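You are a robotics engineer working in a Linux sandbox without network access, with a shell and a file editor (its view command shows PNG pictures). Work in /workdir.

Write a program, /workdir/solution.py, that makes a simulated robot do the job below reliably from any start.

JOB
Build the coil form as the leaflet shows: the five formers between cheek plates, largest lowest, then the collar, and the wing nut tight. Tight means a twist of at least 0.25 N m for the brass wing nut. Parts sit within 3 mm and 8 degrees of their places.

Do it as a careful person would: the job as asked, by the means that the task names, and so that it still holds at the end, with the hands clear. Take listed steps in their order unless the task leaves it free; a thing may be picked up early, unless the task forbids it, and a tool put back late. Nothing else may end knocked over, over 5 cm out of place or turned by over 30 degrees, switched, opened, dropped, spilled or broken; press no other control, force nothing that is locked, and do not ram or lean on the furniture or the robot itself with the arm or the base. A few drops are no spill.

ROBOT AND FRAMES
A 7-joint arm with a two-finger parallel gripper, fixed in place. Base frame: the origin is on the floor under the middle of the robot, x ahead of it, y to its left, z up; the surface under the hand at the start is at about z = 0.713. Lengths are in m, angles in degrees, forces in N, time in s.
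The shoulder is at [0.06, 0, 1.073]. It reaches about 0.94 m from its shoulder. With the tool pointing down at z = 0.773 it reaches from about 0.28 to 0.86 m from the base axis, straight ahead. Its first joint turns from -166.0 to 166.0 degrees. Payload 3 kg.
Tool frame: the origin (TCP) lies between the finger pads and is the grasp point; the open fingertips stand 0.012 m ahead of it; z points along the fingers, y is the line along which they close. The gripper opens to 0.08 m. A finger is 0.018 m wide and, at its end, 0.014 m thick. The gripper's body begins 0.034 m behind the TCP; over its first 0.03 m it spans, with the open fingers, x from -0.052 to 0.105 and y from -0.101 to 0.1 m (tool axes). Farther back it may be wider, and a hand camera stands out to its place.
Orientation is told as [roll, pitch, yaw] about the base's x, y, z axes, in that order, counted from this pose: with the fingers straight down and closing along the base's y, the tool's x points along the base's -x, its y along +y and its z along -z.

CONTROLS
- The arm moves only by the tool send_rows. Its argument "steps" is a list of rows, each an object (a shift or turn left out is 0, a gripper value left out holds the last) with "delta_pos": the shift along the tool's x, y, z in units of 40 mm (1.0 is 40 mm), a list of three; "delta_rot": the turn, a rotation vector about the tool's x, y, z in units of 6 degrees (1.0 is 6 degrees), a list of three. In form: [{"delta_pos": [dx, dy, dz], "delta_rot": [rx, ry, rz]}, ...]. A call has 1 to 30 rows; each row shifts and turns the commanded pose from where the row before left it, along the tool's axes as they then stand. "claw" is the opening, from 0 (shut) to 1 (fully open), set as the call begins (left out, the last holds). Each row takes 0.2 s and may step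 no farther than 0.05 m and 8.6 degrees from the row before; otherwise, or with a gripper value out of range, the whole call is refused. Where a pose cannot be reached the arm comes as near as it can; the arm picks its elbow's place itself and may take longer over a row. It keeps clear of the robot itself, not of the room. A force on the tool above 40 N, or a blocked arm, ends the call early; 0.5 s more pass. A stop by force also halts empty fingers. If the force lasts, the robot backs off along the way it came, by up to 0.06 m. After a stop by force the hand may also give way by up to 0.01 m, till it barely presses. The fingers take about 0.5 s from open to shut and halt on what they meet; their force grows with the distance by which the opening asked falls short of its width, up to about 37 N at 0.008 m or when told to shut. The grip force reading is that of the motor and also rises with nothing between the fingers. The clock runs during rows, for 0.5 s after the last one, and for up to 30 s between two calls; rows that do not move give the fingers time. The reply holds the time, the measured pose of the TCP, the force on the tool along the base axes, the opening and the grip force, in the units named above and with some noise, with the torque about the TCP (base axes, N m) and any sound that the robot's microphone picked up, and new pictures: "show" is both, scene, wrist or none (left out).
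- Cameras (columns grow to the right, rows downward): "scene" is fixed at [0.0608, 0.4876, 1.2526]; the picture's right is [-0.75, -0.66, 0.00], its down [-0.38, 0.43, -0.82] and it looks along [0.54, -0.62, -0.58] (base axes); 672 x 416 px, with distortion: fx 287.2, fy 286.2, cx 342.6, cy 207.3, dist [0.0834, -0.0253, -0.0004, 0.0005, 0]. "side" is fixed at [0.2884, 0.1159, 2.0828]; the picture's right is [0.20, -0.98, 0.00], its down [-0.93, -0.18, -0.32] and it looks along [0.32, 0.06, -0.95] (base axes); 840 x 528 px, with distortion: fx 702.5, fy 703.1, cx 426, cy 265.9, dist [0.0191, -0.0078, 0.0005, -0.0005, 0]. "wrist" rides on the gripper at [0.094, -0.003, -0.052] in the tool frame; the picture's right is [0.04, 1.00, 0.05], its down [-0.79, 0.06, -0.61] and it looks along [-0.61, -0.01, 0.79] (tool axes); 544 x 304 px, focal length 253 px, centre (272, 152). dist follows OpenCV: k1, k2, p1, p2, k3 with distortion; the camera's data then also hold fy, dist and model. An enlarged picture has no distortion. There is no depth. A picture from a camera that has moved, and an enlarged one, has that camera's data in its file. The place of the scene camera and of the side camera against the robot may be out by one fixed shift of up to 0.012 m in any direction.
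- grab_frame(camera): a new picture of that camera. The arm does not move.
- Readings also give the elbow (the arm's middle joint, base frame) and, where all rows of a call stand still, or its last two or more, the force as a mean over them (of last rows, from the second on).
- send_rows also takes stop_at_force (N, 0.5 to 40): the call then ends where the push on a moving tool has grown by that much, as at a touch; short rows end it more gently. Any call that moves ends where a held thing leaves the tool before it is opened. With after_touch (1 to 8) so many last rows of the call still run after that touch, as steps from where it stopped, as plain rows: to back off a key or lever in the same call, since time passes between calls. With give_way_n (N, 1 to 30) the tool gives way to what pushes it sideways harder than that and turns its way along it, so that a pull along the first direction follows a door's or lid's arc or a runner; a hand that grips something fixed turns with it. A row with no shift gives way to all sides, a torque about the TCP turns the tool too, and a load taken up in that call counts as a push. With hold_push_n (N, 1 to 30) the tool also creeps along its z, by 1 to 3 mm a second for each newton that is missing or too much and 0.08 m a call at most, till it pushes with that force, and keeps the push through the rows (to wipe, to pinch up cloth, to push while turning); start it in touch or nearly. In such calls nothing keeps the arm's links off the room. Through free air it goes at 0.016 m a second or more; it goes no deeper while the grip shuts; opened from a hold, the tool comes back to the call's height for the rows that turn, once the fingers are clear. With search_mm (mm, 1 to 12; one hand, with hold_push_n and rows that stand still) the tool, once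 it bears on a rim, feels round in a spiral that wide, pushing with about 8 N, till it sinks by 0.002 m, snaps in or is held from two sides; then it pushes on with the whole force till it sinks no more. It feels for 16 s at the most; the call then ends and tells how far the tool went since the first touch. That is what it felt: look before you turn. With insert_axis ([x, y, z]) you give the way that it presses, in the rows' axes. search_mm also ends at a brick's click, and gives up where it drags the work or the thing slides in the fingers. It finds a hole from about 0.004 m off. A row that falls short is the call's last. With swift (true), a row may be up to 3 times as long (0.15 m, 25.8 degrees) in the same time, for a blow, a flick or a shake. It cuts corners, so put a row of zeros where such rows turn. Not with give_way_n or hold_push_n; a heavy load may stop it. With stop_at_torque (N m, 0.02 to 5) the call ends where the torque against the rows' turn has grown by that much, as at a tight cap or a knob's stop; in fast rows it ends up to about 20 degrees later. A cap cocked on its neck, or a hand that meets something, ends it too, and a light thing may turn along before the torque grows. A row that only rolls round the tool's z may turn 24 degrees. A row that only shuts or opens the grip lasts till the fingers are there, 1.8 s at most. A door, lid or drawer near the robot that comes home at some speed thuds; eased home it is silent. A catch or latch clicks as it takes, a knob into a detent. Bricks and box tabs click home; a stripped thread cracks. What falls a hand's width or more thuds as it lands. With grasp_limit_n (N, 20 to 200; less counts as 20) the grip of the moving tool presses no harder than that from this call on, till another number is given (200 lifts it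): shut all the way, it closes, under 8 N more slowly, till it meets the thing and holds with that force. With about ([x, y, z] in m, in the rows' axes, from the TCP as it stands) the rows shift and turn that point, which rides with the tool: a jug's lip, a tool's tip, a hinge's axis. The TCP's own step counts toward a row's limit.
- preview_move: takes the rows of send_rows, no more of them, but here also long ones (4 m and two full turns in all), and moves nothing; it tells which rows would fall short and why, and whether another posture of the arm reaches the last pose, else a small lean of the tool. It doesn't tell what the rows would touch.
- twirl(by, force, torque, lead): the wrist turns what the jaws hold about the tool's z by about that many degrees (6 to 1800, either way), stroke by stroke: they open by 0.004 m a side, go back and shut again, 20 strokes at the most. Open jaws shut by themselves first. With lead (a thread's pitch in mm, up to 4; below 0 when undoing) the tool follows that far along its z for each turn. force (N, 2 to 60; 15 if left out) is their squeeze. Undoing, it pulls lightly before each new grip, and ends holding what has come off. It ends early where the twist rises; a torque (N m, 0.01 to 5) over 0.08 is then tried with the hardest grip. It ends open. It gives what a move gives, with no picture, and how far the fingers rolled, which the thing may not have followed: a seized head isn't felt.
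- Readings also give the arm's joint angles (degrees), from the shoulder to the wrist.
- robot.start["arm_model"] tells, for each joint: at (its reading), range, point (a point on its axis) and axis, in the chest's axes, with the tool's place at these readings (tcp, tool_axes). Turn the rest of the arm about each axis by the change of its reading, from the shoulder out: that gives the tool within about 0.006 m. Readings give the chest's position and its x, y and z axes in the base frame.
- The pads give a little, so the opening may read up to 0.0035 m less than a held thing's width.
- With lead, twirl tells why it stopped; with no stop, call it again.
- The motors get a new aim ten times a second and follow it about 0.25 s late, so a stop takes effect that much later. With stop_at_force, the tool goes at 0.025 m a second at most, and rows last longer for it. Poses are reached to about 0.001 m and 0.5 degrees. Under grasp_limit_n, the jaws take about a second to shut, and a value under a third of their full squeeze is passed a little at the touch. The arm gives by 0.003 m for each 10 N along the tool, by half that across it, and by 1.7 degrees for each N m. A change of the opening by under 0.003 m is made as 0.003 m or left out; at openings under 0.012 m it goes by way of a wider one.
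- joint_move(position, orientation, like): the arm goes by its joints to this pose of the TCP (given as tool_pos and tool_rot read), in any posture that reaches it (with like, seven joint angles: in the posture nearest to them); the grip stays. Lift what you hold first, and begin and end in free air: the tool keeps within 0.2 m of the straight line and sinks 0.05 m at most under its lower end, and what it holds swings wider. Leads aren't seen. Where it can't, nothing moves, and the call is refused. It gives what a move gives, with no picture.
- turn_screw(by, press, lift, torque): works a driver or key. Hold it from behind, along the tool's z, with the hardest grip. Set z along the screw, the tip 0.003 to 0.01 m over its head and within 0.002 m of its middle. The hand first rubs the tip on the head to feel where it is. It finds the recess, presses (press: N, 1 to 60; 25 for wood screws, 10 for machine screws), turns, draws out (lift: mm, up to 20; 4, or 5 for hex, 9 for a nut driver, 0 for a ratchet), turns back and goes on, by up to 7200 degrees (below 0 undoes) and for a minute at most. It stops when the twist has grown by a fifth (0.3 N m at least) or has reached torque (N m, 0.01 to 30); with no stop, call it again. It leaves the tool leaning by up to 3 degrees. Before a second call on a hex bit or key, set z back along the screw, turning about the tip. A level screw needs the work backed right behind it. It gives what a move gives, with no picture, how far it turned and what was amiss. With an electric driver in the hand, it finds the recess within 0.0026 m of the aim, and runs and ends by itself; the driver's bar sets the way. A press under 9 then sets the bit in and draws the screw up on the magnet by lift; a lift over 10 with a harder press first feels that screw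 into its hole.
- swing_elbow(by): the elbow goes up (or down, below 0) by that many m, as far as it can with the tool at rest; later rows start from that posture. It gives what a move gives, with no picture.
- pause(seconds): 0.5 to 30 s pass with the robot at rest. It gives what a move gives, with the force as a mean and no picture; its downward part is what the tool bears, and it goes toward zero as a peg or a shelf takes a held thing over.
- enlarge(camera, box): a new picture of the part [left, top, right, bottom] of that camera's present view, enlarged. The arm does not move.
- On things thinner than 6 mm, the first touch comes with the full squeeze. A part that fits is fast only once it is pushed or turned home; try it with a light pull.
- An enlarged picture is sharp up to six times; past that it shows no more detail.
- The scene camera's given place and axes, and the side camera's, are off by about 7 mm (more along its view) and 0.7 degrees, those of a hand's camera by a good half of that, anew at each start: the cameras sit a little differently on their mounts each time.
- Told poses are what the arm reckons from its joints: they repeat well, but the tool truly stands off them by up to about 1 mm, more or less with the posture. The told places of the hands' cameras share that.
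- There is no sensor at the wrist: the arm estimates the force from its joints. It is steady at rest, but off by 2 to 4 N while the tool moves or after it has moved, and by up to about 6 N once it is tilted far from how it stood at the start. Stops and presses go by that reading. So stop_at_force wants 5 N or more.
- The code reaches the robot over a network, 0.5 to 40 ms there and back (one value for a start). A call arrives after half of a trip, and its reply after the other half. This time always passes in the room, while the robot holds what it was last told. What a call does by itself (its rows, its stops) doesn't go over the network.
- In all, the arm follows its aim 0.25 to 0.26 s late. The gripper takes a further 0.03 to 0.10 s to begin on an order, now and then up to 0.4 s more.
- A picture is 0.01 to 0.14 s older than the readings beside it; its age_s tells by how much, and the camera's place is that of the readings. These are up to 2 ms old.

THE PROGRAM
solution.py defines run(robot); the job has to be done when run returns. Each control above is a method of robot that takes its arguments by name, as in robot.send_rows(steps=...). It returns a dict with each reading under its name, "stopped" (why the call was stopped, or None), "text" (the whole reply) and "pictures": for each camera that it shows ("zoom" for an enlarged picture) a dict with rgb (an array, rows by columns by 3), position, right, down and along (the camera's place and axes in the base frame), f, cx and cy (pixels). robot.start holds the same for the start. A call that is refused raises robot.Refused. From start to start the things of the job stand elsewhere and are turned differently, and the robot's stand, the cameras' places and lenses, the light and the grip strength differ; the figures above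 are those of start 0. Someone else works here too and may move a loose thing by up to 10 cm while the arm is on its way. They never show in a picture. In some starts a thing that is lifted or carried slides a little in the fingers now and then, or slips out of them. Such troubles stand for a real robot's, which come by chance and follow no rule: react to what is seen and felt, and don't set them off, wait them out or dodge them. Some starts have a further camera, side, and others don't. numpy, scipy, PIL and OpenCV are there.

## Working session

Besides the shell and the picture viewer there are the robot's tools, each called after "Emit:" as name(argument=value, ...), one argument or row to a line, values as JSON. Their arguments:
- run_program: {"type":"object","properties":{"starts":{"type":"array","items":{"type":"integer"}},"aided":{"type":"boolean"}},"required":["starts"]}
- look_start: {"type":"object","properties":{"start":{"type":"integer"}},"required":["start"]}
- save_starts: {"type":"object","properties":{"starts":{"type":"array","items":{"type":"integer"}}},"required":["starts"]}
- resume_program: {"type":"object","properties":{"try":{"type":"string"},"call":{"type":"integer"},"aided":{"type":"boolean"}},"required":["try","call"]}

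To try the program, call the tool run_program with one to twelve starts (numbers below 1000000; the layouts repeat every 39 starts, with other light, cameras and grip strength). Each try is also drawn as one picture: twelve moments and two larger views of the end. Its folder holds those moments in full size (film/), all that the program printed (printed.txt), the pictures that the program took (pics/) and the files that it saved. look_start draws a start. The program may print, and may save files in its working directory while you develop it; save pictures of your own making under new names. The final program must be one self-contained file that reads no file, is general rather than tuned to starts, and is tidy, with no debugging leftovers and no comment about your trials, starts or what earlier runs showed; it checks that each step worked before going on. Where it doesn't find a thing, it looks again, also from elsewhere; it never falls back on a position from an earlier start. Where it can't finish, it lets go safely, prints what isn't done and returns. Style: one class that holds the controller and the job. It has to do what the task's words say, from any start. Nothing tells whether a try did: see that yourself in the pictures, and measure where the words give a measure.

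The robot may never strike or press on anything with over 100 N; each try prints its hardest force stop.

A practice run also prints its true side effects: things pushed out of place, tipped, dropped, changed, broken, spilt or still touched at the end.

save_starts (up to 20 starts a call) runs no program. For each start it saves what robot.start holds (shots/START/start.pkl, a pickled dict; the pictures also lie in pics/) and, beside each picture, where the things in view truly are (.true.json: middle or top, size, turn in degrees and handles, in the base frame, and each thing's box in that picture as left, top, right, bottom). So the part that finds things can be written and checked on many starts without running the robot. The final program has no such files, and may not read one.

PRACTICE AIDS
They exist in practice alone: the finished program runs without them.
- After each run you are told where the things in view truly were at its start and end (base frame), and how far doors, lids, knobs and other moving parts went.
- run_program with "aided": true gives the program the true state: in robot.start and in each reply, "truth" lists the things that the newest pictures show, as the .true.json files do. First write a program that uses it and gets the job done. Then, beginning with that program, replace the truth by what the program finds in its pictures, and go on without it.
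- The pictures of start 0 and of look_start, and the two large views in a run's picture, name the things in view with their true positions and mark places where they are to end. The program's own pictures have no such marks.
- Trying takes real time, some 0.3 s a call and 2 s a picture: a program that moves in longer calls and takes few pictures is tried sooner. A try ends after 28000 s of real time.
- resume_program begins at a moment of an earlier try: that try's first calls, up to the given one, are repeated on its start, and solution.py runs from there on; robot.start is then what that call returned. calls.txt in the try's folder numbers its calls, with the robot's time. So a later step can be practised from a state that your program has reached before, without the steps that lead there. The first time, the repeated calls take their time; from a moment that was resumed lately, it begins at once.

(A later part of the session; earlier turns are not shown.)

Emit:
run_program(
  starts=[1,4,7,11,15,18,31,37],
  aided=true,
)

```text
start 1: the program ran to its end; ended at 101 s after 149 calls; force stops 0; side effects: none; picture: runs/006_start1/film.png
truly, at the start (base frame, m): former arbor middle [0.397, 0.508, 0.794], turned -88.0 degrees; brown cheek plate middle [0.067, 0.677, 0.741], turned 157.0 degrees; red coil former middle [0.709, 0.398, 0.736], turned 158.0 degrees; brown cheek plate middle [0.148, 0.648, 0.741], turned 176.0 degrees; yellow coil former middle [0.617, 0.358, 0.736], turned -58.0 degrees; brown cheek plate middle [0.223, 0.617, 0.741], turned -9.0 degrees; green coil former middle [0.624, 0.459, 0.736], turned 163.0 degrees; brown cheek plate middle [0.128, 0.809, 0.741], turned 156.0 degrees; blue coil former middle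 [0.632, 0.292, 0.736], turned -56.0 degrees; brown cheek plate middle [0.205, 0.781, 0.741], turned -43.0 degrees; white coil former middle [0.535, 0.364, 0.736], turned -74.0 degrees; brown cheek plate middle [0.278, 0.747, 0.741], turned 149.0 degrees; clamp collar middle [0.478, 0.305, 0.734], turned -113.0 degrees; brass wing nut middle [0.568, 0.276, 0.74], turned 102.0 degrees; former board middle [0.614, 0.365, 0.724], turned -40.0 degrees
truly, at the end (base frame, m): former arbor middle [0.397, 0.508, 0.794], turned -88.0 degrees; brown cheek plate middle [0.067, 0.677, 0.741], turned 157.0 degrees; red coil former middle [0.709, 0.398, 0.736], turned 158.0 degrees; brown cheek plate middle [0.148, 0.648, 0.741], turned 176.0 degrees; yellow coil former middle [0.617, 0.358, 0.736], turned -58.0 degrees; brown cheek plate middle [0.223, 0.617, 0.741], turned -9.0 degrees; green coil former middle [0.624, 0.459, 0.736], turned 163.0 degrees; brown cheek plate middle [0.128, 0.809, 0.741], turned 156.0 degrees; blue coil former middle [0.632, 0.292, 0.736], turned -56.0 degrees; brown cheek plate middle [0.205, 0.781, 0.741], turned -43.0 degrees; white coil former middle [0.535, 0.364, 0.736], turned -74.0 degrees; brown cheek plate middle [0.278, 0.747, 0.741], turned 149.0 degrees; clamp collar middle [0.478, 0.305, 0.734], turned -113.0 degrees; brass wing nut middle [0.568, 0.276, 0.74], turned 102.0 degrees; former board middle [0.614, 0.365, 0.724], turned -40.0 degrees; coil form leaflet middle [0.693, 0.732, 0.851], turned -40.0 degrees
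8 -0.03] [-1.1, -0.8, 0.0] [0.27, -0.17, -0.02] 0.08 [29.9, 20.7, 2.2, 108.1, -1.1, 61.3, -0.5] None t 61.5
{'name': 'blue coil former', 'centre': [0.632, 0.292, 0.736], 'size': [0.032, 0.062, 0.014], 'yaw': -56.0, 'tilt': 0, 'foot_top_z': [0.729, 0.743]}
go [0.6362 0.2882 0.8101] err mm [ 0.8  0.2 -1.3] deg [-0.13  0.04  0.06] [-2.8, 0.0, 2.2] [0.25, -0.32, 0.01] 0.08 [26.4, 37.9, 0.2, 104.9, -0.3, 37.3, -0.4] None t 63.2
go [0.6282 0.2878 0.8101] err mm [ 0.8  0.5 -0.8] deg [ 0.09  0.27 -0.04] [-0.4, -0.5, 0.1] [0.24, 0.01, 0.12] 0.08 [43.6, 38.6, -17.5, 106.1, 18.1, 38.2, 78.3] None t 66.4
go [0.6689 0.305  0.7992] err mm [ 0.7  0.1 -0.7] deg [ 0.15  0.08 -0.04] [-1.6, -2.1, -1.0] [0.38, -0.22, -0.07] 0.08 [26.4, 69.7, 0.4, 44.7, -0.3, 95.6, -0.3] None t 69.6
go [0.6358 0.2962 0.8101] err mm [ 0.9  0.2 -0.8] deg [ 0.13 -0.04  0.16] [0.0, -0.8, 1.2] [0.29, -0.06, 0.11] 0.08 [10.6, 40.0, 17.6, 103.6, -17.8, 39.0, -78.8] None t 72.8
go [0.6278 0.2958 0.8101] err mm [ 1.2  0.2 -0.9] deg [ 0.27 -0.09 -0.04] [-1.5, -1.3, 0.7] [0.27, -0.26, -0.04] 0.08 [-3.4, 43.7, 33.0, 104.3, -33.9, 42.1, -158.7] None t 76.1
go [0.619  0.3289 0.7992] err mm [ 0.7  0.3 -0.7] deg [ 0.19  0.29 -0.04] [-1.8, -1.1, 0.7] [0.23, -0.12, 0.28] 0.08 [35.3, 43.3, 1.3, 96.8, -39.2, 52.6, -52.9] None t 79.3
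go [0.6224 0.2767 0.8716] err mm [ 1.4 -0.1 -0.5] deg [ 0.26  0.36 -0.21] [-1.2, -0.8, 0.1] [0.26, -0.17, 0.04] 0.08 [27.6, 33.1, -1.8, 100.1, 1.4, 57.1, -1.7] None t 82.5
go [0.4914 0.3098 0.7919] err mm [ 1.2 -0.3 -0.4] deg [-0.12  0.16 -0.12] [-0.9, 0.0, 0.9] [0.12, -0.05, 0.0] 0.08 [33.8, 26.7, 1.5, 129.8, -1.7, 23.6, 0.7] None t 84.2
go [0.5133 0.3257 0.7773] err mm [ 1.4  0.1 -0.4] deg [ 0.27  0.07 -0.17] [-0.3, -2.0, -0.4] [0.36, -0.11, -0.01] 0.08 [34.0, 43.8, 1.8, 96.7, -1.2, 69.5, 0.3] None t 85.8
go [0.4674 0.3264 0.7886] err mm [ 0.8 -0.1 -0.5] deg [-0.17  0.24  0.13] [0.2, -0.4, 0.8] [0.15, 0.01, -0.02] 0.08 [27.3, 27.4, 11.0, 129.1, -33.2, 28.4, -59.2] None t 89.0
go [0.5819 0.2789 0.7979] err mm [ 1.2  0.6 -0.7] deg [-0.09 -0.05 -0.22] [-2.1, -0.6, -0.6] [0.26, -0.32, 0.14] 0.08 [28.1, 32.7, 0.1, 117.0, -0.3, 30.3, 0.0] None t 92.5
go [0.6058 0.2919 0.7833] err mm [ 1.   0.3 -0.9] deg [-0.05  0.09 -0.12] [-1.2, -2.7, 0.2] [0.38, -0.22, -0.12] 0.08 [27.9, 53.6, 0.3, 77.3, -0.4, 79.2, -0.1] None t 94.1
go [0.5604 0.2986 0.7946] err mm [ 1.8  0.4 -0. ] deg [-0.09 -0.05 -0.12] [-0.4, -0.7, 0.3] [0.25, -0.1, 0.0] 0.08 [22.4, 33.0, 9.5, 117.0, -28.0, 33.9, -64.3] None t 97.3

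start 4: the program ran to its end; ended at 93 s after 143 calls; force stops 0; side effects: none; picture: runs/006_start4/film.png
truly, at the start (base frame, m): former arbor middle [0.524, 0.469, 0.777], turned -129.0 degrees; brown cheek plate middle [0.188, 0.669, 0.721], turned 139.0 degrees; red coil former middle [0.664, 0.32, 0.717], turned 157.0 degrees; brown cheek plate middle [0.252, 0.618, 0.721], turned 158.0 degrees; yellow coil former middle [0.753, 0.333, 0.717], turned 108.0 degrees; brown cheek plate middle [0.324, 0.566, 0.721], turned -43.0 degrees; green coil former middle [0.686, 0.416, 0.717], turned 88.0 degrees; brown cheek plate middle [0.268, 0.77, 0.721], turned 159.0 degrees; blue coil former middle [0.662, 0.229, 0.717], turned 108.0 degrees; brown cheek plate middle [0.338, 0.727, 0.721], turned -15.0 degrees; white coil former middle [0.608, 0.378, 0.717], turned 122.0 degrees; brown cheek plate middle [0.404, 0.675, 0.721], turned -36.0 degrees; clamp collar middle [0.581, 0.273, 0.715], turned -134.0 degrees; brass wing nut middle [0.609, 0.2, 0.719], turned -103.0 degrees; former board middle [0.678, 0.319, 0.705], turned -48.0 degrees
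truly, at the end (base frame, m): former arbor middle [0.524, 0.469, 0.777], turned -129.0 degrees; brown cheek plate middle [0.188, 0.669, 0.721], turned 139.0 degrees; red coil former middle [0.664, 0.32, 0.717], turned 157.0 degrees; brown cheek plate middle [0.252, 0.618, 0.721], turned 158.0 degrees; yellow coil former middle [0.753, 0.333, 0.717], turned 108.0 degrees; brown cheek plate middle [0.324, 0.566, 0.721], turned -43.0 degrees; green coil former middle [0.686, 0.416, 0.717], turned 88.0 degrees; brown cheek plate middle [0.268, 0.77, 0.721], turned 159.0 degrees; blue coil former middle [0.662, 0.229, 0.717], turned 108.0 degrees; brown cheek plate middle [0.338, 0.727, 0.721], turned -15.0 degrees; white coil former middle [0.608, 0.378, 0.717], turned 122.0 degrees; brown cheek plate middle [0.404, 0.675, 0.721], turned -36.0 degrees; clamp collar middle [0.581, 0.273, 0.715], turned -134.0 degrees; brass wing nut middle [0.609, 0.2, 0.719], turned -103.0 degrees; former board middle [0.678, 0.319, 0.705], turned -48.0 degrees; brass thumb nut middle [0.655, 0.256, 0.383], turned -46.0 degrees
.0799 [25.5, 29.7, 1.1, 95.7, -0.5, 64.6, -0.5] None t 56.5
{'name': 'blue coil former', 'centre': [0.662, 0.229, 0.717], 'size': [0.033, 0.063, 0.014], 'yaw': 108.0, 'tilt': 0, 'foot_top_z': [0.709, 0.724]}
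go [0.676  0.23   0.7965] err mm [1.5 2.5 0.5] deg [-0.01  0.32  0.17] [-1.6, 0.4, -0.7] [-0.09, -0.21, -0.1] 0.0799 [21.2, 41.4, -0.6, 100.5, 0.8, 38.5, -0.9] None t 58.0
go [0.663  0.215  0.7965] err mm [1.5 2.9 0.6] deg [ 0.19  0.07 -0.03] [1.2, 1.6, 1.3] [-0.2, 0.18, -0.06] 0.0799 [37.5, 40.9, -18.5, 104.6, 20.2, 37.7, 76.3] None t 61.2
coil2 r 0.64 0 30 0.15 would fall short: row 5, 6 (row 5: the arm is stretched; short by 0.004 m and 4.0 degrees; no clear posture reaches the last pose from here; it does with the tool turned by [25.0, -13.0, -11.0] degrees about the base axes)
go [0.661  0.243  0.7965] err mm [1.1 2.4 0.7] deg [-0.01  0.32  0.07] [0.8, 0.5, 1.1] [-0.12, 0.02, -0.07] 0.0799 [7.5, 41.4, 15.6, 102.6, -16.4, 38.5, -78.5] None t 66.5
go [0.648  0.228  0.7965] err mm [1.3 2.1 0.8] deg [-0.04  0.09  0.07] [0.7, 1.2, 1.5] [-0.23, 0.15, -0.07] 0.0799 [-9.2, 43.8, 32.1, 105.8, -34.6, 40.6, -158.0] None t 69.7
go [0.6475 0.2784 0.7792] err mm [0.7 2.7 0.4] deg [0.06 0.12 0.12] [-0.1, 1.5, 2.0] [0.0, 0.05, -0.11] 0.0799 [31.9, 46.1, -0.4, 94.8, -38.1, 51.9, -52.0] None t 72.8
go [0.6656 0.2225 0.8579] err mm [1.  2.6 1.5] deg [-0.07  0.19 -0.03] [0.4, 2.7, 0.6] [-0.32, 0.05, -0.19] 0.0799 [23.3, 37.3, -3.5, 94.9, 2.4, 58.1, -1.8] None t 76.0
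go [0.6036 0.2814 0.7775] err mm [0.5 2.5 0.6] deg [0.08 0.27 0.15] [-2.0, 1.7, 1.8] [-0.19, -0.33, -0.03] 0.0799 [28.0, 37.7, -0.5, 111.4, 1.0, 31.1, -1.1] None t 77.3
go [0.6285 0.2944 0.7572] err mm [1.1 2.8 0.6] deg [-0.23 -0.12  0.2 ] [1.2, 2.2, 3.7] [-0.03, -0.06, 0.0] 0.0799 [28.1, 61.2, -0.6, 66.9, 0.2, 81.9, -0.2] None t 78.8
go [0.5678 0.3049 0.7724] err mm [1.5 2.  0.7] deg [-0.04 -0.13  0.26] [0.7, 1.3, 1.8] [-0.14, 0.12, -0.04] 0.0799 [22.4, 37.1, 9.6, 113.7, -29.7, 33.5, -62.3] None t 82.0
go [0.6326 0.2053 0.7815] err mm [1.2 3.2 1.3] deg [-0.19 -0.07 -0.02] [-0.9, 0.3, 0.4] [-0.13, -0.11, -0.12] 0.0799 [22.1, 36.7, -2.0, 112.5, 2.0, 30.8, -1.2] None t 85.3
go [0.6589 0.2149 0.7612] err mm [1.2 2.5 0.4] deg [ 0.03 -0.09 -0.02] [-0.3, 0.4, 1.5] [-0.05, -0.12, 0.03] 0.0799 [21.1, 59.6, -1.7, 69.3, 1.3, 81.0, -0.8] None t 86.9
go [0.6001 0.2334 0.7764] err mm [1.  2.2 2. ] deg [0.19 0.07 0.08] [0.5, 1.8, 1.2] [-0.19, 0.24, -0.03] 0.0799 [15.7, 35.8, 8.7, 115.0, -28.1, 33.2, -63.2] None t 90.0

start 7: the program ran to its end; ended at 95 s after 149 calls; force stops 0; side effects: none; picture: runs/006_start7/film.png
truly, at the start (base frame, m): former arbor middle [0.323, 0.533, 0.794], turned -13.0 degrees; brown cheek plate middle [0.001, 0.64, 0.74], turned 141.0 degrees; red coil former middle [0.615, 0.418, 0.736], turned -113.0 degrees; brown cheek plate middle [0.069, 0.592, 0.74], turned 130.0 degrees; yellow coil former middle [0.506, 0.34, 0.736], turned 73.0 degrees; brown cheek plate middle [0.139, 0.537, 0.74], turned 151.0 degrees; green coil former middle [0.484, 0.465, 0.736], turned 172.0 degrees; brown cheek plate middle [0.078, 0.745, 0.74], turned -62.0 degrees; blue coil former middle [0.565, 0.295, 0.736], turned -13.0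 degrees; brown cheek plate middle [0.145, 0.698, 0.74], turned 125.0 degrees; white coil former middle [0.443, 0.39, 0.736], turned -164.0 degrees; brown cheek plate middle [0.216, 0.642, 0.74], turned 135.0 degrees; clamp collar middle [0.416, 0.314, 0.735], turned -128.0 degrees; brass wing nut middle [0.493, 0.264, 0.74], turned -50.0 degrees; cheek board middle [0.108, 0.646, 0.729], turned -37.0 degrees
truly, at the end (base frame, m): former arbor middle [0.323, 0.533, 0.794], turned -13.0 degrees; brown cheek plate middle [0.001, 0.64, 0.74], turned 141.0 degrees; red coil former middle [0.615, 0.418, 0.736], turned -113.0 degrees; brown cheek plate middle [0.069, 0.592, 0.74], turned 130.0 degrees; yellow coil former middle [0.506, 0.34, 0.736], turned 73.0 degrees; brown cheek plate middle [0.139, 0.537, 0.74], turned 151.0 degrees; green coil former middle [0.484, 0.465, 0.736], turned 172.0 degrees; brown cheek plate middle [0.078, 0.745, 0.74], turned -62.0 degrees; blue coil former middle [0.565, 0.295, 0.736], turned -13.0 degrees; brown cheek plate middle [0.145, 0.698, 0.74], turned 125.0 degrees; white coil former middle [0.443, 0.39, 0.736], turned -164.0 degrees; brown cheek plate middle [0.216, 0.642, 0.74], turned 135.0 degrees; clamp collar middle [0.416, 0.314, 0.735], turned -128.0 degrees; brass wing nut middle [0.493, 0.264, 0.74], turned -50.0 degrees; former board middle [0.519, 0.369, 0.724], turned -30.0 degrees; coil form leaflet middle [0.599, 0.689, 0.849], turned -46.0 degrees
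4] 0.0799 [61.7, 11.6, -21.9, 120.8, 5.5, 58.7, -2.2] None t 57.2
{'name': 'blue coil former', 'centre': [0.565, 0.295, 0.736], 'size': [0.032, 0.062, 0.014], 'yaw': -13.0, 'tilt': 0, 'foot_top_z': [0.729, 0.743]}
go [0.5646 0.3069 0.8184] err mm [ 0.3 -1.7 -1.2] deg [-0.03  0.45 -0.19] [-1.7, 0.5, -0.9] [0.0, -0.07, -0.01] 0.0799 [52.1, 32.0, -20.6, 117.3, 19.7, 34.3, -12.3] None t 58.7
go [0.5769 0.2954 0.8184] err mm [-0.3 -1.  -0.6] deg [0.07 0.27 0.01] [0.1, 1.7, 0.5] [-0.2, 0.11, -0.16] 0.0799 [65.7, 37.5, -36.3, 115.1, 35.4, 38.9, 66.2] None t 61.9
go [0.5995 0.3273 0.8045] err mm [ 0.2 -1.3 -1. ] deg [-0.3   0.17 -0.09] [-0.8, 0.5, -0.8] [-0.07, 0.09, 0.04] 0.0799 [43.8, 55.4, -18.3, 73.3, 14.3, 84.2, -6.6] None t 65.0
go [0.5531 0.2946 0.8184] err mm [ 0.1 -0.7 -0.5] deg [0.04 0.14 0.11] [-1.3, 1.9, 0.9] [-0.18, -0.07, -0.01] 0.0799 [33.4, 27.9, -2.5, 121.6, 2.5, 30.7, -91.4] None t 68.2
go [0.5654 0.2831 0.8184] err mm [-0.5 -1.4 -1.3] deg [0.04 0.14 0.01] [0.1, 1.3, -0.1] [-0.12, 0.12, -0.12] 0.0799 [14.0, 29.4, 14.6, 120.4, -13.5, 31.8, -172.0] None t 71.3
go [0.5327 0.3295 0.8045] err mm [-0.8 -1.2 -1.1] deg [0.09 0.05 0.01] [-0.7, 0.4, 0.7] [0.21, -0.01, -0.05] 0.0799 [69.9, 37.4, -29.8, 116.2, -18.1, 39.4, -61.1] None t 74.4
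go [0.5527 0.3039 0.881 ] err mm [-0.1 -1.1 -1.3] deg [ 0.15  0.32 -0.14] [-0.5, 1.6, -0.3] [-0.08, -0.01, -0.14] 0.0799 [63.4, 29.5, -34.2, 111.9, 20.2, 55.4, -12.1] None t 77.6
go [0.4219 0.3318 0.8004] err mm [-1.2 -0.8 -0.4] deg [ 0.14 -0.01 -0.11] [-0.3, 1.7, 0.3] [-0.05, 0.03, 0.0] 0.0799 [72.0, 23.9, -25.7, 137.4, 27.0, 23.0, -18.2] None t 79.1
go [0.4448 0.352  0.7835] err mm [-0.4 -1.  -0.3] deg [-0.13  0.15 -0.11] [-0.3, 1.1, -0.7] [-0.16, 0.2, -0.11] 0.0799 [66.0, 41.5, -25.6, 106.2, 18.2, 67.9, -11.5] None t 80.7
go [0.3908 0.3282 0.7966] err mm [-0.  -1.1 -0.1] deg [ 0.29  0.12 -0.2 ] [-0.6, 1.6, -0.3] [0.02, -0.03, -0.07] 0.0799 [65.8, 20.5, -18.7, 142.3, -9.6, 19.6, -73.9] None t 83.8
go [0.5019 0.2805 0.8054] err mm [-0.  -0.8 -1.5] deg [-0.04  0.45 -0.07] [-0.2, 1.6, -0.1] [-0.25, 0.03, -0.15] 0.0799 [61.3, 27.2, -26.3, 130.7, 26.8, 27.4, -17.9] None t 87.1
go [0.528  0.2964 0.7885] err mm [-0.7 -1.5 -1.1] deg [-0.18  0.13  0.08] [-0.5, 1.5, -2.5] [-0.24, 0.18, 0.03] 0.0799 [54.4, 45.4, -25.4, 98.0, 18.4, 72.1, -11.1] None t 88.7
go [0.4707 0.2824 0.8016] err mm [-0.4 -0.7 -1.1] deg [ 0.12  0.19 -0.09] [-0.2, 1.0, 1.6] [-0.12, 0.11, -0.23] 0.0799 [54.3, 23.2, -17.4, 136.1, -7.6, 23.1, -76.2] None t 91.8

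start 11: the program ran to its end; ended at 95 s after 146 calls; force stops 0; side effects: none; picture: runs/006_start11/film.png
truly, at the start (base frame, m): former arbor middle [0.498, 0.455, 0.793], turned 62.0 degrees; brown cheek plate middle [0.194, 0.631, 0.733], turned 156.0 degrees; red coil former middle [0.636, 0.273, 0.729], turned 126.0 degrees; brown cheek plate middle [0.268, 0.589, 0.733], turned -29.0 degrees; yellow coil former middle [0.769, 0.318, 0.729], turned -88.0 degrees; brown cheek plate middle [0.34, 0.547, 0.733], turned 155.0 degrees; green coil former middle [0.631, 0.377, 0.729], turned 97.0 degrees; brown cheek plate middle [0.261, 0.739, 0.733], turned 161.0 degrees; blue coil former middle [0.682, 0.2, 0.729], turned 40.0 degrees; brown cheek plate middle [0.332, 0.7, 0.733], turned 161.0 degrees; white coil former middle [0.574, 0.291, 0.729], turned 142.0 degrees; brown cheek plate middle [0.401, 0.661, 0.733], turned 164.0 degrees; clamp collar middle [0.564, 0.202, 0.727], turned 2.0 degrees; brass wing nut middle [0.631, 0.189, 0.733], turned -71.0 degrees; former board middle [0.659, 0.279, 0.717], turned -37.0 degrees
truly, at the end (base frame, m): former arbor middle [0.498, 0.455, 0.793], turned 62.0 degrees; brown cheek plate middle [0.194, 0.631, 0.733], turned 156.0 degrees; red coil former middle [0.636, 0.273, 0.729], turned 126.0 degrees; brown cheek plate middle [0.268, 0.589, 0.733], turned -29.0 degrees; yellow coil former middle [0.769, 0.318, 0.729], turned -88.0 degrees; brown cheek plate middle [0.34, 0.547, 0.733], turned 155.0 degrees; green coil former middle [0.631, 0.377, 0.729], turned 97.0 degrees; brown cheek plate middle [0.261, 0.739, 0.733], turned 161.0 degrees; blue coil former middle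 [0.682, 0.2, 0.729], turned 40.0 degrees; brown cheek plate middle [0.332, 0.7, 0.733], turned 161.0 degrees; white coil former middle [0.574, 0.291, 0.729], turned 142.0 degrees; brown cheek plate middle [0.401, 0.661, 0.733], turned 164.0 degrees; clamp collar middle [0.564, 0.202, 0.727], turned 2.0 degrees; brass wing nut middle [0.631, 0.189, 0.733], turned -71.0 degrees; former board middle [0.659, 0.279, 0.717], turned -37.0 degrees; coil form leaflet middle [0.782, 0.629, 0.844], turned -51.0 degrees
 102.4, -9.1, 64.2, 8.3] None t 58.1
{'name': 'blue coil former', 'centre': [0.682, 0.2, 0.729], 'size': [0.035, 0.067, 0.015], 'yaw': 40.0, 'tilt': 0, 'foot_top_z': [0.721, 0.736]}
go [0.6884 0.218  0.8106] err mm [-0.5  0.6 -0.1] deg [-0.06  0.19 -0.22] [-0.1, -0.5, -0.3] [0.14, -0.14, 0.16] 0.08 [5.2, 41.9, 15.4, 99.1, -15.7, 41.3, 11.1] None t 59.6
go [0.7    0.1936 0.8106] err mm [0.1 0.7 0.1] deg [ 0.29  0.09 -0.02] [0.4, -1.4, -0.7] [0.27, 0.0, 0.13] 0.08 [18.9, 41.0, -2.3, 98.7, 2.8, 40.3, 87.2] None t 62.8
coil2 r 0.65 0 30 0.15 would fall short: row 5, 6 (row 5: the arm is stretched; short by 0.005 m and 7.0 degrees; no clear posture reaches the last pose from here; it does with the tool turned by [24.0, -15.0, -11.0] degrees about the base axes)
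go [0.664  0.2064 0.8106] err mm [-0.2  0.5  0.1] deg [-0.03  0.1   0.28] [-2.0, -1.5, 0.6] [0.24, -0.35, 0.1] 0.08 [-10.5, 42.4, 31.3, 105.1, -31.8, 41.6, -69.5] None t 68.1
go [0.6756 0.182  0.8106] err mm [ 0.1  0.7 -0.8] deg [-0.22  0.03  0.08] [-0.8, -1.6, 0.1] [0.28, -0.15, -0.04] 0.08 [-24.3, 50.1, 45.4, 102.6, -47.3, 48.4, -153.4] None t 71.2
go [0.652  0.2437 0.7939] err mm [-0.6  0.3 -0. ] deg [0.1  0.03 0.18] [-0.2, -0.9, -0.9] [-0.01, -0.11, -0.07] 0.08 [11.1, 45.2, 20.6, 97.3, -53.7, 59.4, -44.5] None t 74.5
go [0.6769 0.2186 0.8727] err mm [ 0.  -0.6 -0.1] deg [-0.06  0.19 -0.02] [-1.5, -1.1, 0.7] [0.18, -0.29, -0.02] 0.08 [2.3, 39.3, 20.7, 92.3, -14.4, 61.6, 10.1] None t 77.7
go [0.579  0.2231 0.7915] err mm [-1.   0.4  0. ] deg [0.09 0.04 0.06] [-0.1, -2.3, -0.1] [0.33, -0.2, 0.04] 0.08 [3.0, 32.1, 18.9, 122.5, -20.9, 28.5, 15.8] None t 79.0
go [0.6062 0.234  0.7719] err mm [-0.5  0.3 -0.3] deg [-0.2   0.03  0.16] [-1.5, -3.3, -0.1] [0.47, -0.35, -0.04] 0.08 [8.2, 52.0, 18.7, 85.5, -14.2, 75.5, 9.5] None t 80.6
go [0.5388 0.2271 0.7867] err mm [ 0.5 -0.1  0. ] deg [-0.19 -0.07  0.36] [-1.2, -1.3, -0.6] [0.16, -0.26, 0.1] 0.08 [-3.8, 32.0, 28.6, 126.1, -47.7, 34.7, -49.2] None t 83.7
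go [0.6473 0.2092 0.7975] err mm [-0.2 -0.2 -0.1] deg [-0.03  0.09 -0.11] [-2.2, 0.1, 0.1] [0.09, -0.26, 0.08] 0.08 [1.2, 38.4, 18.6, 109.3, -20.0, 35.6, 14.3] None t 87.0
go [0.6751 0.2184 0.7779] err mm [-0.4  0.3 -0.3] deg [0.05 0.12 0.24] [-1.8, -2.0, 0.1] [0.34, -0.2, -0.06] 0.08 [8.9, 63.1, 17.3, 62.7, -14.1, 86.6, 7.3] None t 88.5
go [0.6074 0.2156 0.7927] err mm [-0.5 -0.5 -0.3] deg [-0.19  0.25  0.23] [-0.7, -2.1, -0.5] [0.3, -0.24, 0.04] 0.08 [-5.5, 38.0, 28.8, 114.3, -44.6, 40.8, -53.8] None t 91.7

start 15: the program ran to its end; ended at 98 s after 149 calls; force stops 0; side effects: none; picture: runs/006_start15/film.png
truly, at the start (base frame, m): former arbor middle [0.496, 0.498, 0.772], turned -161.0 degrees; brown cheek plate middle [0.199, 0.674, 0.723], turned 137.0 degrees; red coil former middle [0.611, 0.261, 0.718], turned 119.0 degrees; brown cheek plate middle [0.259, 0.607, 0.723], turned 163.0 degrees; yellow coil former middle [0.757, 0.276, 0.718], turned -99.0 degrees; brown cheek plate middle [0.318, 0.547, 0.723], turned 126.0 degrees; green coil former middle [0.664, 0.391, 0.718], turned 124.0 degrees; brown cheek plate middle [0.313, 0.775, 0.723], turned -66.0 degrees; blue coil former middle [0.636, 0.211, 0.718], turned 142.0 degrees; brown cheek plate middle [0.37, 0.712, 0.723], turned 133.0 degrees; white coil former middle [0.601, 0.336, 0.718], turned 174.0 degrees; brown cheek plate middle [0.424, 0.641, 0.723], turned 135.0 degrees; clamp collar middle [0.555, 0.286, 0.717], turned 174.0 degrees; brass wing nut middle [0.581, 0.201, 0.72], turned -140.0 degrees; former board middle [0.659, 0.3, 0.707], turned -56.0 degrees
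truly, at the end (base frame, m): former arbor middle [0.496, 0.498, 0.772], turned -161.0 degrees; brown cheek plate middle [0.199, 0.674, 0.723], turned 137.0 degrees; red coil former middle [0.611, 0.261, 0.718], turned 119.0 degrees; brown cheek plate middle [0.259, 0.607, 0.723], turned 163.0 degrees; yellow coil former middle [0.757, 0.276, 0.718], turned -99.0 degrees; brown cheek plate middle [0.318, 0.547, 0.723], turned 126.0 degrees; green coil former middle [0.664, 0.391, 0.718], turned 124.0 degrees; brown cheek plate middle [0.313, 0.775, 0.723], turned -66.0 degrees; blue coil former middle [0.636, 0.211, 0.718], turned 142.0 degrees; brown cheek plate middle [0.37, 0.712, 0.723], turned 133.0 degrees; white coil former middle [0.601, 0.336, 0.718], turned 174.0 degrees; brown cheek plate middle [0.424, 0.641, 0.723], turned 135.0 degrees; clamp collar middle [0.555, 0.286, 0.717], turned 174.0 degrees; brass wing nut middle [0.581, 0.201, 0.72], turned -140.0 degrees; former board middle [0.659, 0.3, 0.707], turned -56.0 degrees
 0.18 -0.21] [0.7, 0.3, 0.2] [-0.01, 0.1, 0.0] 0.0799 [31.3, 24.8, -7.1, 103.0, 3.0, 62.6, -3.0] None t 59.8
{'name': 'red coil former', 'centre': [0.611, 0.261, 0.718], 'size': [0.041, 0.086, 0.013], 'yaw': 119.0, 'tilt': 0, 'foot_top_z': [0.712, 0.725]}
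go [0.6256 0.2607 0.8011] err mm [-1.6  0.3 -1.7] deg [-0.08  0.4   0.15] [0.1, 0.5, 2.1] [-0.11, 0.02, 0.09] 0.0799 [29.8, 36.2, -5.0, 110.1, 5.3, 34.4, -4.2] None t 61.4
go [0.6107 0.2464 0.8011] err mm [-1.7  0.8 -1. ] deg [ 0.09  0.04 -0.25] [-0.4, 1.8, 2.2] [-0.19, 0.02, 0.03] 0.0799 [47.3, 36.3, -22.8, 114.1, 24.4, 34.2, 72.9] None t 64.6
go [0.6616 0.2777 0.7834] err mm [-1.7 -0.2 -0.9] deg [-0.09  0.4  -0.1 ] [0.7, 0.9, -0.5] [-0.22, 0.13, 0.03] 0.0799 [27.2, 64.0, -4.1, 57.9, 3.3, 88.6, -1.8] None t 67.8
go [0.6113 0.2756 0.8011] err mm [-1.2  0.9 -1.1] deg [0.   0.22 0.15] [0.2, 0.9, 1.3] [-0.14, 0.12, 0.1] 0.0799 [14.0, 36.1, 12.6, 111.4, -13.2, 34.1, -80.2] None t 71.1
go [0.5964 0.2613 0.8011] err mm [-1.3  1.  -1.4] deg [0.   0.   0.15] [0.8, 0.6, 2.3] [-0.1, 0.06, 0.04] 0.0799 [-4.3, 37.9, 30.1, 114.8, -31.9, 35.5, -158.3] None t 74.3
go [0.5943 0.3116 0.7834] err mm [-2.1  1.2 -0.9] deg [ 0.13 -0.04  0.  ] [0.8, -0.4, 2.4] [0.1, -0.01, -0.13] 0.0799 [41.8, 41.2, -5.9, 104.0, -35.6, 47.3, -50.9] None t 77.5
go [0.6189 0.2535 0.8634] err mm [-1.4  1.1 -1. ] deg [-0.04  0.09 -0.15] [1.7, 1.7, 0.2] [-0.2, 0.27, -0.2] 0.0799 [32.3, 31.9, -8.6, 104.1, 5.5, 54.6, -4.1] None t 80.7
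go [0.5776 0.2927 0.7827] err mm [-1.9  0.4 -1.1] deg [-0.01  0.22 -0.12] [2.0, 2.4, 1.6] [-0.24, 0.16, -0.01] 0.0799 [35.1, 34.9, -5.2, 116.3, 6.3, 29.2, -4.5] None t 82.1
go [0.6034 0.3076 0.7624] err mm [-2.   0.4 -1.6] deg [ 0.22  0.13 -0.17] [0.9, 0.9, 0.1] [-0.18, 0.01, -0.02] 0.0799 [33.2, 56.6, -5.0, 75.3, 4.2, 78.3, -2.5] None t 83.7
go [0.5428 0.3182 0.7777] err mm [-1.8  0.8 -0.7] deg [-0.28  0.29 -0.09] [0.2, 1.5, 1.6] [-0.24, 0.06, 0.09] 0.0799 [30.2, 34.3, 4.2, 117.8, -24.4, 31.3, -65.0] None t 87.0
go [0.6044 0.2041 0.7857] err mm [-1.2  0.8 -1.1] deg [0.02 0.22 0.  ] [0.0, 0.6, 0.9] [-0.17, 0.04, 0.03] 0.0799 [28.2, 33.3, -7.1, 119.1, 8.4, 28.3, -6.2] None t 90.4
go [0.6322 0.2148 0.7654] err mm [-2.7  0.3 -1.7] deg [-0.07  0.19  0.1 ] [0.8, 2.0, 0.3] [-0.34, 0.09, 0.16] 0.0799 [26.1, 53.8, -7.0, 80.4, 5.4, 76.4, -3.5] None t 92.0
go [0.5739 0.2347 0.7807] err mm [-1.6  1.1 -1.2] deg [-0.22  0.02 -0.11] [-1.3, -0.2, 1.8] [0.08, -0.06, 0.09] 0.0799 [23.4, 32.3, 2.1, 121.1, -23.4, 29.6, -65.1] None t 95.2

start 18: the program ran to its end; ended at 99 s after 149 calls; force stops 0; side effects: none; picture: runs/006_start18/film.png
truly, at the start (base frame, m): former arbor middle [0.627, 0.019, 0.777], turned -79.0 degrees; brown cheek plate middle [0.451, 0.408, 0.725], turned -78.0 degrees; red coil former middle [0.733, -0.24, 0.72], turned -62.0 degrees; brown cheek plate middle [0.452, 0.329, 0.725], turned 93.0 degrees; yellow coil former middle [0.618, -0.204, 0.72], turned 105.0 degrees; brown cheek plate middle [0.447, 0.242, 0.725], turned -80.0 degrees; green coil former middle [0.705, -0.146, 0.72], turned 91.0 degrees; brown cheek plate middle [0.576, 0.409, 0.725], turned -78.0 degrees; blue coil former middle [0.588, -0.277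, 0.72], turned 10.0 degrees; brown cheek plate middle [0.582, 0.325, 0.725], turned 90.0 degrees; white coil former middle [0.584, -0.103, 0.72], turned 90.0 degrees; brown cheek plate middle [0.578, 0.246, 0.725], turned -82.0 degrees; clamp collar middle [0.5, -0.159, 0.719], turned -80.0 degrees; brass wing nut middle [0.511, -0.218, 0.724], turned -129.0 degrees; former board middle [0.63, -0.2, 0.709], turned -87.0 degrees
truly, at the end (base frame, m): former arbor middle [0.627, 0.019, 0.777], turned -79.0 degrees; brown cheek plate middle [0.451, 0.408, 0.725], turned -78.0 degrees; red coil former middle [0.733, -0.24, 0.72], turned -62.0 degrees; brown cheek plate middle [0.452, 0.329, 0.725], turned 93.0 degrees; yellow coil former middle [0.618, -0.204, 0.72], turned 105.0 degrees; brown cheek plate middle [0.447, 0.242, 0.725], turned -80.0 degrees; green coil former middle [0.705, -0.146, 0.72], turned 91.0 degrees; brown cheek plate middle [0.576, 0.409, 0.725], turned -78.0 degrees; blue coil former middle [0.588, -0.277, 0.72], turned 10.0 degrees; brown cheek plate middle [0.582, 0.325, 0.725], turned 90.0 degrees; white coil former middle [0.584, -0.103, 0.72], turned 90.0 degrees; brown cheek plate middle [0.578, 0.246, 0.725], turned -82.0 degrees; clamp collar middle [0.5, -0.159, 0.719], turned -80.0 degrees; brass wing nut middle [0.511, -0.218, 0.724], turned -129.0 degrees; former board middle [0.63, -0.2, 0.709], turned -87.0 degrees
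one t 60.4
{'name': 'blue coil former', 'centre': [0.588, -0.277, 0.72], 'size': [0.031, 0.061, 0.014], 'yaw': 10.0, 'tilt': 0, 'foot_top_z': [0.713, 0.727]}
go [ 0.588  -0.2678  0.7856] err mm [ 0.2 -0.5 -0.3] deg [-0.08  0.27 -0.02] [-0.8, 2.2, -0.1] [-0.2, -0.06, -0.15] 0.0801 [-52.7, 37.9, 25.0, 115.2, -28.8, 33.1, 20.0] None t 62.0
go [ 0.5972 -0.277   0.7856] err mm [ 0.3 -0.8 -0. ] deg [ 0.18 -0.09 -0.02] [-2.0, 1.2, 0.3] [-0.18, 0.0, -0.23] 0.0801 [-36.2, 36.0, 8.6, 113.8, -9.5, 30.8, 96.7] None t 65.2
go [ 0.6176 -0.2833  0.779 ] err mm [ 0.2 -1.  -0.3] deg [0.25 0.1  0.08] [-0.3, 1.1, 2.0] [-0.15, -0.1, -0.12] 0.0801 [-45.0, 58.9, 25.6, 74.0, -20.4, 82.6, 11.1] None t 68.4
go [ 0.5788 -0.277   0.7856] err mm [ 1.  -0.4 -0.1] deg [ 0.    0.   -0.02] [-0.7, 0.1, 0.0] [-0.06, -0.1, -0.03] 0.0801 [-70.5, 45.2, 42.2, 114.3, -48.1, 39.7, -59.7] None t 71.6
go [ 0.588  -0.2862  0.7856] err mm [ 0.4 -0.9 -0.2] deg [-0.09  0.05 -0.02] [-0.9, -0.1, 1.6] [-0.03, -0.07, -0.06] 0.0801 [-79.1, 54.7, 53.1, 110.2, -60.4, 48.8, -144.7] None t 74.8
go [ 0.5943 -0.2474  0.779 ] err mm [ 0.5  0.  -0.3] deg [-0.04 -0.08 -0.07] [-0.6, 0.4, 1.4] [0.06, 0.0, 0.04] 0.0801 [-49.9, 44.8, 34.6, 108.1, -66.6, 61.2, -35.9] None t 78.0
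go [ 0.57   -0.2536  0.8464] err mm [ 0.3 -0.3 -0.1] deg [-0.13 -0.04 -0.  ] [-2.4, 1.4, -0.1] [-0.13, -0.28, -0.13] 0.0801 [-63.9, 34.4, 39.3, 113.7, -27.1, 52.2, 19.1] None t 81.2
go [ 0.5102 -0.1553  0.7692] err mm [0.3 0.1 0.2] deg [ 0.06 -0.13 -0.13] [-0.3, -1.0, 0.3] [0.08, -0.08, -0.06] 0.0801 [-58.0, 31.0, 32.2, 136.7, -45.3, 22.5, 33.3] None t 82.9
go [ 0.5327 -0.1634  0.7583] err mm [ 0.7 -0.6  0.1] deg [ 0.    0.   -0.13] [0.0, 0.8, -0.1] [-0.16, 0.02, -0.08] 0.0801 [-53.2, 46.1, 35.4, 109.6, -27.2, 65.8, 19.1] None t 84.5
go [ 0.4992 -0.1407  0.767 ] err mm [ 0.8 -0.7 -0.2] deg [-0.03  0.22 -0.07] [-1.0, 0.5, 0.7] [-0.19, -0.01, -0.14] 0.0801 [-65.1, 34.7, 43.1, 135.8, -67.1, 36.2, -36.0] None t 87.7
go [ 0.5215 -0.2154  0.7742] err mm [ 0.3 -0.6  0. ] deg [-0.09  0.04 -0.1 ] [-0.2, 0.8, 1.0] [-0.28, -0.05, -0.01] 0.0801 [-63.1, 33.5, 33.0, 130.9, -42.8, 26.4, 31.0] None t 91.1
go [ 0.5431 -0.2258  0.7633] err mm [ 0.6 -1.   0.4] deg [ 0.12  0.05 -0.15] [-0.2, 1.1, 1.1] [-0.15, 0.09, -0.1] 0.0801 [-56.4, 49.3, 34.6, 101.6, -26.6, 70.1, 17.9] None t 92.7
go [ 0.5121 -0.1997  0.772 ] err mm [ 0.2 -0.8  0. ] deg [ 0.   -0.22  0.03] [-1.7, 1.7, -0.3] [-0.34, -0.02, -0.06] 0.0801 [-69.6, 37.1, 43.1, 130.6, -64.6, 38.5, -39.2] None t 95.9

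start 31: the program ran to its end; ended at 95 s after 149 calls; force stops 0; side effects: none; picture: runs/006_start31/film.png
truly, at the start (base frame, m): former arbor middle [0.449, 0.472, 0.771], turned 131.0 degrees; brown cheek plate middle [0.11, 0.672, 0.722], turned 162.0 degrees; red coil former middle [0.743, 0.258, 0.718], turned -6.0 degrees; brown cheek plate middle [0.17, 0.608, 0.722], turned 140.0 degrees; yellow coil former middle [0.58, 0.253, 0.718], turned -110.0 degrees; brown cheek plate middle [0.216, 0.546, 0.722], turned -40.0 degrees; green coil former middle [0.623, 0.41, 0.718], turned 137.0 degrees; brown cheek plate middle [0.218, 0.763, 0.722], turned 119.0 degrees; blue coil former middle [0.628, 0.166, 0.718], turned -19.0 degrees; brown cheek plate middle [0.265, 0.695, 0.722], turned 108.0 degrees; white coil former middle [0.527, 0.327, 0.718], turned -45.0 degrees; brown cheek plate middle [0.326, 0.634, 0.722], turned 128.0 degrees; clamp collar middle [0.485, 0.24, 0.716], turned -121.0 degrees; brass wing nut middle [0.566, 0.202, 0.72], turned -26.0 degrees; cheek board middle [0.218, 0.653, 0.711], turned -51.0 degrees
truly, at the end (base frame, m): former arbor middle [0.449, 0.472, 0.771], turned 131.0 degrees; brown cheek plate middle [0.11, 0.672, 0.722], turned 162.0 degrees; red coil former middle [0.743, 0.258, 0.718], turned -6.0 degrees; brown cheek plate middle [0.17, 0.608, 0.722], turned 140.0 degrees; yellow coil former middle [0.58, 0.253, 0.718], turned -110.0 degrees; brown cheek plate middle [0.216, 0.546, 0.722], turned -40.0 degrees; green coil former middle [0.623, 0.41, 0.718], turned 137.0 degrees; brown cheek plate middle [0.218, 0.763, 0.722], turned 119.0 degrees; blue coil former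 middle [0.628, 0.166, 0.718], turned -19.0 degrees; brown cheek plate middle [0.265, 0.695, 0.722], turned 108.0 degrees; white coil former middle [0.527, 0.327, 0.718], turned -45.0 degrees; brown cheek plate middle [0.326, 0.634, 0.722], turned 128.0 degrees; clamp collar middle [0.485, 0.24, 0.716], turned -121.0 degrees; brass wing nut middle [0.566, 0.202, 0.72], turned -26.0 degrees; former board middle [0.618, 0.267, 0.707], turned -47.0 degrees; coil form leaflet middle [0.717, 0.617, 0.826], turned -50.0 degrees
 [0.9, 0.2, -0.2] [-0.04, 0.09, 0.12] 0.08 [56.7, 22.1, -31.2, 111.0, 12.8, 60.8, -7.4] None t 57.5
{'name': 'yellow coil former', 'centre': [0.58, 0.253, 0.718], 'size': [0.037, 0.076, 0.013], 'yaw': -110.0, 'tilt': 0, 'foot_top_z': [0.711, 0.724]}
go [0.593  0.2667 0.803 ] err mm [-1.  -0.  -0.4] deg [-0.09  0.4   0.25] [-0.5, -0.3, 1.3] [-0.12, -0.08, 0.08] 0.08 [51.4, 35.6, -24.4, 115.4, 25.4, 34.5, -16.5] None t 59.0
go [0.5937 0.24   0.803 ] err mm [-0.9  0.3 -0.6] deg [ 0.09  0.27 -0.04] [-0.5, 0.3, -0.4] [-0.12, -0.11, -0.03] 0.08 [65.0, 40.7, -40.4, 116.3, 42.6, 39.0, 60.6] None t 62.2
go [0.6291 0.2843 0.7828] err mm [-1.1  0.2  0. ] deg [0.19 0.2  0.11] [-0.8, -0.3, -0.2] [-0.01, -0.14, 0.0] 0.08 [41.8, 59.5, -22.7, 70.6, 18.9, 84.2, -9.1] None t 65.3
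go [0.5663 0.266  0.803 ] err mm [-0.7  0.9  0.1] deg [0.   0.   0.36] [-0.9, -0.8, -1.3] [0.09, 0.0, 0.11] 0.08 [33.6, 29.6, -5.4, 121.8, 5.5, 28.8, -92.3] None t 68.5
go [0.567  0.2393 0.803 ] err mm [-0.7  0.8  0.2] deg [0.09 0.04 0.06] [-0.2, 0.3, -1.0] [-0.06, 0.06, 0.2] 0.08 [13.6, 28.8, 10.9, 124.1, -11.0, 28.0, -173.1] None t 71.6
go [0.5487 0.3021 0.7828] err mm [-0.6  0.6  0.1] deg [0.31 0.05 0.11] [-1.4, -1.4, -0.8] [-0.04, -0.04, 0.25] 0.08 [74.1, 43.5, -36.7, 115.6, -6.5, 36.9, -66.9] None t 74.7
go [0.5834 0.2661 0.8645] err mm [-0.3  0.6  0.1] deg [ 0.04  0.13 -0.06] [-0.7, -1.0, -1.4] [-0.01, 0.01, 0.0] 0.08 [65.7, 36.0, -42.3, 109.4, 28.5, 56.8, -17.5] None t 77.9
go [0.5063 0.2584 0.7837] err mm [-0.9 -0.  -0.1] deg [0.08 0.27 0.25] [-0.2, -1.2, 0.3] [0.12, -0.09, 0.13] 0.08 [67.6, 32.3, -33.1, 130.5, 39.9, 27.5, -27.6] None t 79.2
go [0.5325 0.2732 0.7608] err mm [-1.   0.1 -0.1] deg [-0.25  0.09  0.35] [-1.0, -1.8, -1.1] [0.08, -0.07, 0.02] 0.08 [59.9, 50.9, -33.8, 98.6, 26.9, 71.4, -16.7] None t 80.8
go [0.461  0.2711 0.7779] err mm [-0.3  0.3  0.6] deg [0.13 0.18 0.23] [0.5, -1.6, -2.2] [0.08, -0.03, 0.11] 0.08 [63.4, 27.0, -24.8, 138.0, 4.0, 19.3, -82.7] None t 83.9
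go [0.5896 0.2174 0.7877] err mm [-0.6  0.1 -0.4] deg [0.04 0.45 0.24] [-0.5, 0.2, -0.7] [-0.13, -0.01, 0.08] 0.08 [56.3, 37.9, -32.4, 118.9, 36.9, 33.7, -24.4] None t 87.3
go [0.6175 0.2286 0.7648] err mm [-0.7  0.1 -0.9] deg [-0.07  0.19 -0.06] [0.1, -2.1, -1.8] [0.17, 0.03, -0.1] 0.08 [46.0, 58.1, -31.5, 81.7, 26.1, 79.3, -13.9] None t 88.8
go [0.5464 0.2361 0.7819] err mm [-1.   0.6  0.5] deg [-0.15 -0.17 -0.04] [0.8, -1.0, -2.0] [0.03, 0.09, 0.04] 0.08 [52.6, 31.9, -23.3, 127.1, 4.8, 25.0, -83.7] None t 92.0

start 37: the program ran to its end; ended at 100 s after 149 calls; force stops 0; side effects: none; picture: runs/006_start37/film.png
truly, at the start (base frame, m): former arbor middle [0.315, 0.531, 0.778], turned 173.0 degrees; brown cheek plate middle [-0.031, 0.688, 0.729], turned 130.0 degrees; red coil former middle [0.578, 0.372, 0.725], turned 5.0 degrees; brown cheek plate middle [0.037, 0.616, 0.729], turned 121.0 degrees; yellow coil former middle [0.482, 0.313, 0.725], turned 45.0 degrees; brown cheek plate middle [0.098, 0.55, 0.729], turned 129.0 degrees; green coil former middle [0.516, 0.443, 0.725], turned -52.0 degrees; brown cheek plate middle [0.075, 0.782, 0.729], turned -51.0 degrees; blue coil former middle [0.506, 0.247, 0.725], turned -79.0 degrees; brown cheek plate middle [0.137, 0.708, 0.729], turned -52.0 degrees; white coil former middle [0.407, 0.362, 0.725], turned 134.0 degrees; brown cheek plate middle [0.192, 0.647, 0.729], turned 152.0 degrees; clamp collar middle [0.344, 0.323, 0.724], turned -145.0 degrees; brass wing nut middle [0.432, 0.226, 0.729], turned -122.0 degrees
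truly, at the end (base frame, m): former arbor middle [0.315, 0.531, 0.778], turned 173.0 degrees; brown cheek plate middle [-0.031, 0.688, 0.729], turned 130.0 degrees; red coil former middle [0.578, 0.372, 0.725], turned 5.0 degrees; brown cheek plate middle [0.037, 0.616, 0.729], turned 121.0 degrees; yellow coil former middle [0.482, 0.313, 0.725], turned 45.0 degrees; brown cheek plate middle [0.098, 0.55, 0.729], turned 129.0 degrees; green coil former middle [0.516, 0.443, 0.725], turned -52.0 degrees; brown cheek plate middle [0.075, 0.782, 0.729], turned -51.0 degrees; blue coil former middle [0.506, 0.247, 0.725], turned -79.0 degrees; brown cheek plate middle [0.137, 0.708, 0.729], turned -52.0 degrees; white coil former middle [0.407, 0.362, 0.725], turned 134.0 degrees; brown cheek plate middle [0.192, 0.647, 0.729], turned 152.0 degrees; clamp collar middle [0.344, 0.323, 0.724], turned -145.0 degrees; brass wing nut middle [0.432, 0.226, 0.729], turned -122.0 degrees; former board middle [0.482, 0.342, 0.714], turned -47.0 degrees; coil form leaflet middle [0.605, 0.643, 0.841], turned -49.0 degrees
7 -0.16] [-1.3, 1.3, 0.2] [0.08, -0.15, 0.07] 0.08 [74.8, 8.9, -37.5, 128.5, 6.1, 55.0, -5.5] None t 60.1
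{'name': 'yellow coil former', 'centre': [0.482, 0.313, 0.725], 'size': [0.037, 0.076, 0.013], 'yaw': 45.0, 'tilt': 0, 'foot_top_z': [0.719, 0.732]}
go [0.4979 0.3165 0.8035] err mm [-0.7  1.  -0.1] deg [0.   0.   0.14] [-1.2, 0.0, -0.2] [0.22, -0.17, -0.04] 0.08 [65.7, 29.6, -27.3, 127.3, 28.1, 28.9, -20.3] None t 61.8
go [0.4855 0.2971 0.8035] err mm [-0.5  1.1  0.1] deg [0.04 0.28 0.14] [-0.5, 0.2, -0.1] [0.2, -0.05, -0.03] 0.08 [82.3, 33.7, -43.4, 129.7, 45.0, 33.0, 57.3] None t 65.0
go [0.5278 0.3387 0.7855] err mm [-0.5  0.8  0.2] deg [ 0.15  0.24 -0.01] [-2.1, 0.5, 0.0] [0.37, -0.28, -0.04] 0.08 [57.7, 49.7, -26.3, 90.9, 19.5, 75.4, -12.6] None t 68.3
go [0.4785 0.3289 0.8035] err mm [-0.2  0.7  0.2] deg [0.08 0.06 0.04] [-0.3, -1.0, -0.6] [0.31, 0.0, -0.06] 0.08 [47.6, 25.3, -8.5, 130.0, 8.9, 25.2, -94.7] None t 71.5
go [0.4661 0.3095 0.8035] err mm [-0.4  1.6  0.8] deg [0.02 0.14 0.04] [0.0, 0.9, 0.0] [0.14, 0.08, -0.25] 0.08 [27.3, 23.0, 9.1, 134.3, -8.7, 23.3, -172.9] None t 74.8
go [0.4563 0.3588 0.7855] err mm [-0.5  1.4  0.5] deg [-0.13  0.01 -0.11] [-0.6, 2.1, 1.1] [0.08, -0.01, -0.08] 0.08 [92.3, 41.3, -42.2, 124.1, -3.5, 33.6, -67.9] None t 78.0
go [0.49   0.3084 0.8652] err mm [-0.   0.7 -0.1] deg [-0.12  0.16  0.14] [-0.9, 1.2, 0.3] [0.0, -0.23, 0.04] 0.08 [85.2, 30.4, -50.6, 122.3, 29.7, 52.3, -21.4] None t 81.3
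go [0.3651 0.3377 0.7852] err mm [-0.2  0.5  0.2] deg [0.07 0.08 0.02] [0.3, 0.2, 0.3] [0.25, 0.06, -0.05] 0.08 [92.4, 27.1, -37.1, 141.4, 45.7, 22.8, -33.6] None t 83.0
go [0.3831 0.3582 0.7645] err mm [-0.3  0.6  0.4] deg [0.1  0.26 0.17] [-1.6, 1.1, 1.3] [0.38, -0.2, 0.19] 0.08 [85.5, 44.3, -38.2, 114.0, 28.6, 65.0, -20.6] None t 84.6
go [0.3216 0.3509 0.78  ] err mm [-0.9  0.4  0.2] deg [ 0.01 -0.14  0.14] [-0.3, 0.3, -1.6] [0.22, -0.17, -0.07] 0.08 [88.7, 23.1, -29.4, 146.7, 4.9, 15.0, -82.4] None t 87.9
go [0.4565 0.2337 0.7902] err mm [-0.2  0.5  0.5] deg [-0.16  0.26 -0.28] [-1.5, -0.3, -0.1] [0.22, -0.36, -0.01] 0.08 [76.2, 27.1, -38.8, 140.6, 44.1, 24.3, -32.0] None t 91.5
go [0.4799 0.2479 0.7695] err mm [-0.6  0.8  0.4] deg [-0.02 -0.13  0.17] [-2.1, 1.4, 0.2] [0.19, -0.33, 0.16] 0.08 [69.3, 44.8, -39.7, 113.1, 29.2, 66.0, -20.8] None t 93.2
go [0.419  0.2593 0.785 ] err mm [-0.4  1.1  0.7] deg [ 0.09  0.05 -0.08] [-1.0, 0.9, 0.2] [0.06, -0.09, -0.15] 0.08 [71.8, 22.7, -30.1, 145.9, 5.5, 16.4, -83.0] None t 96.4
```

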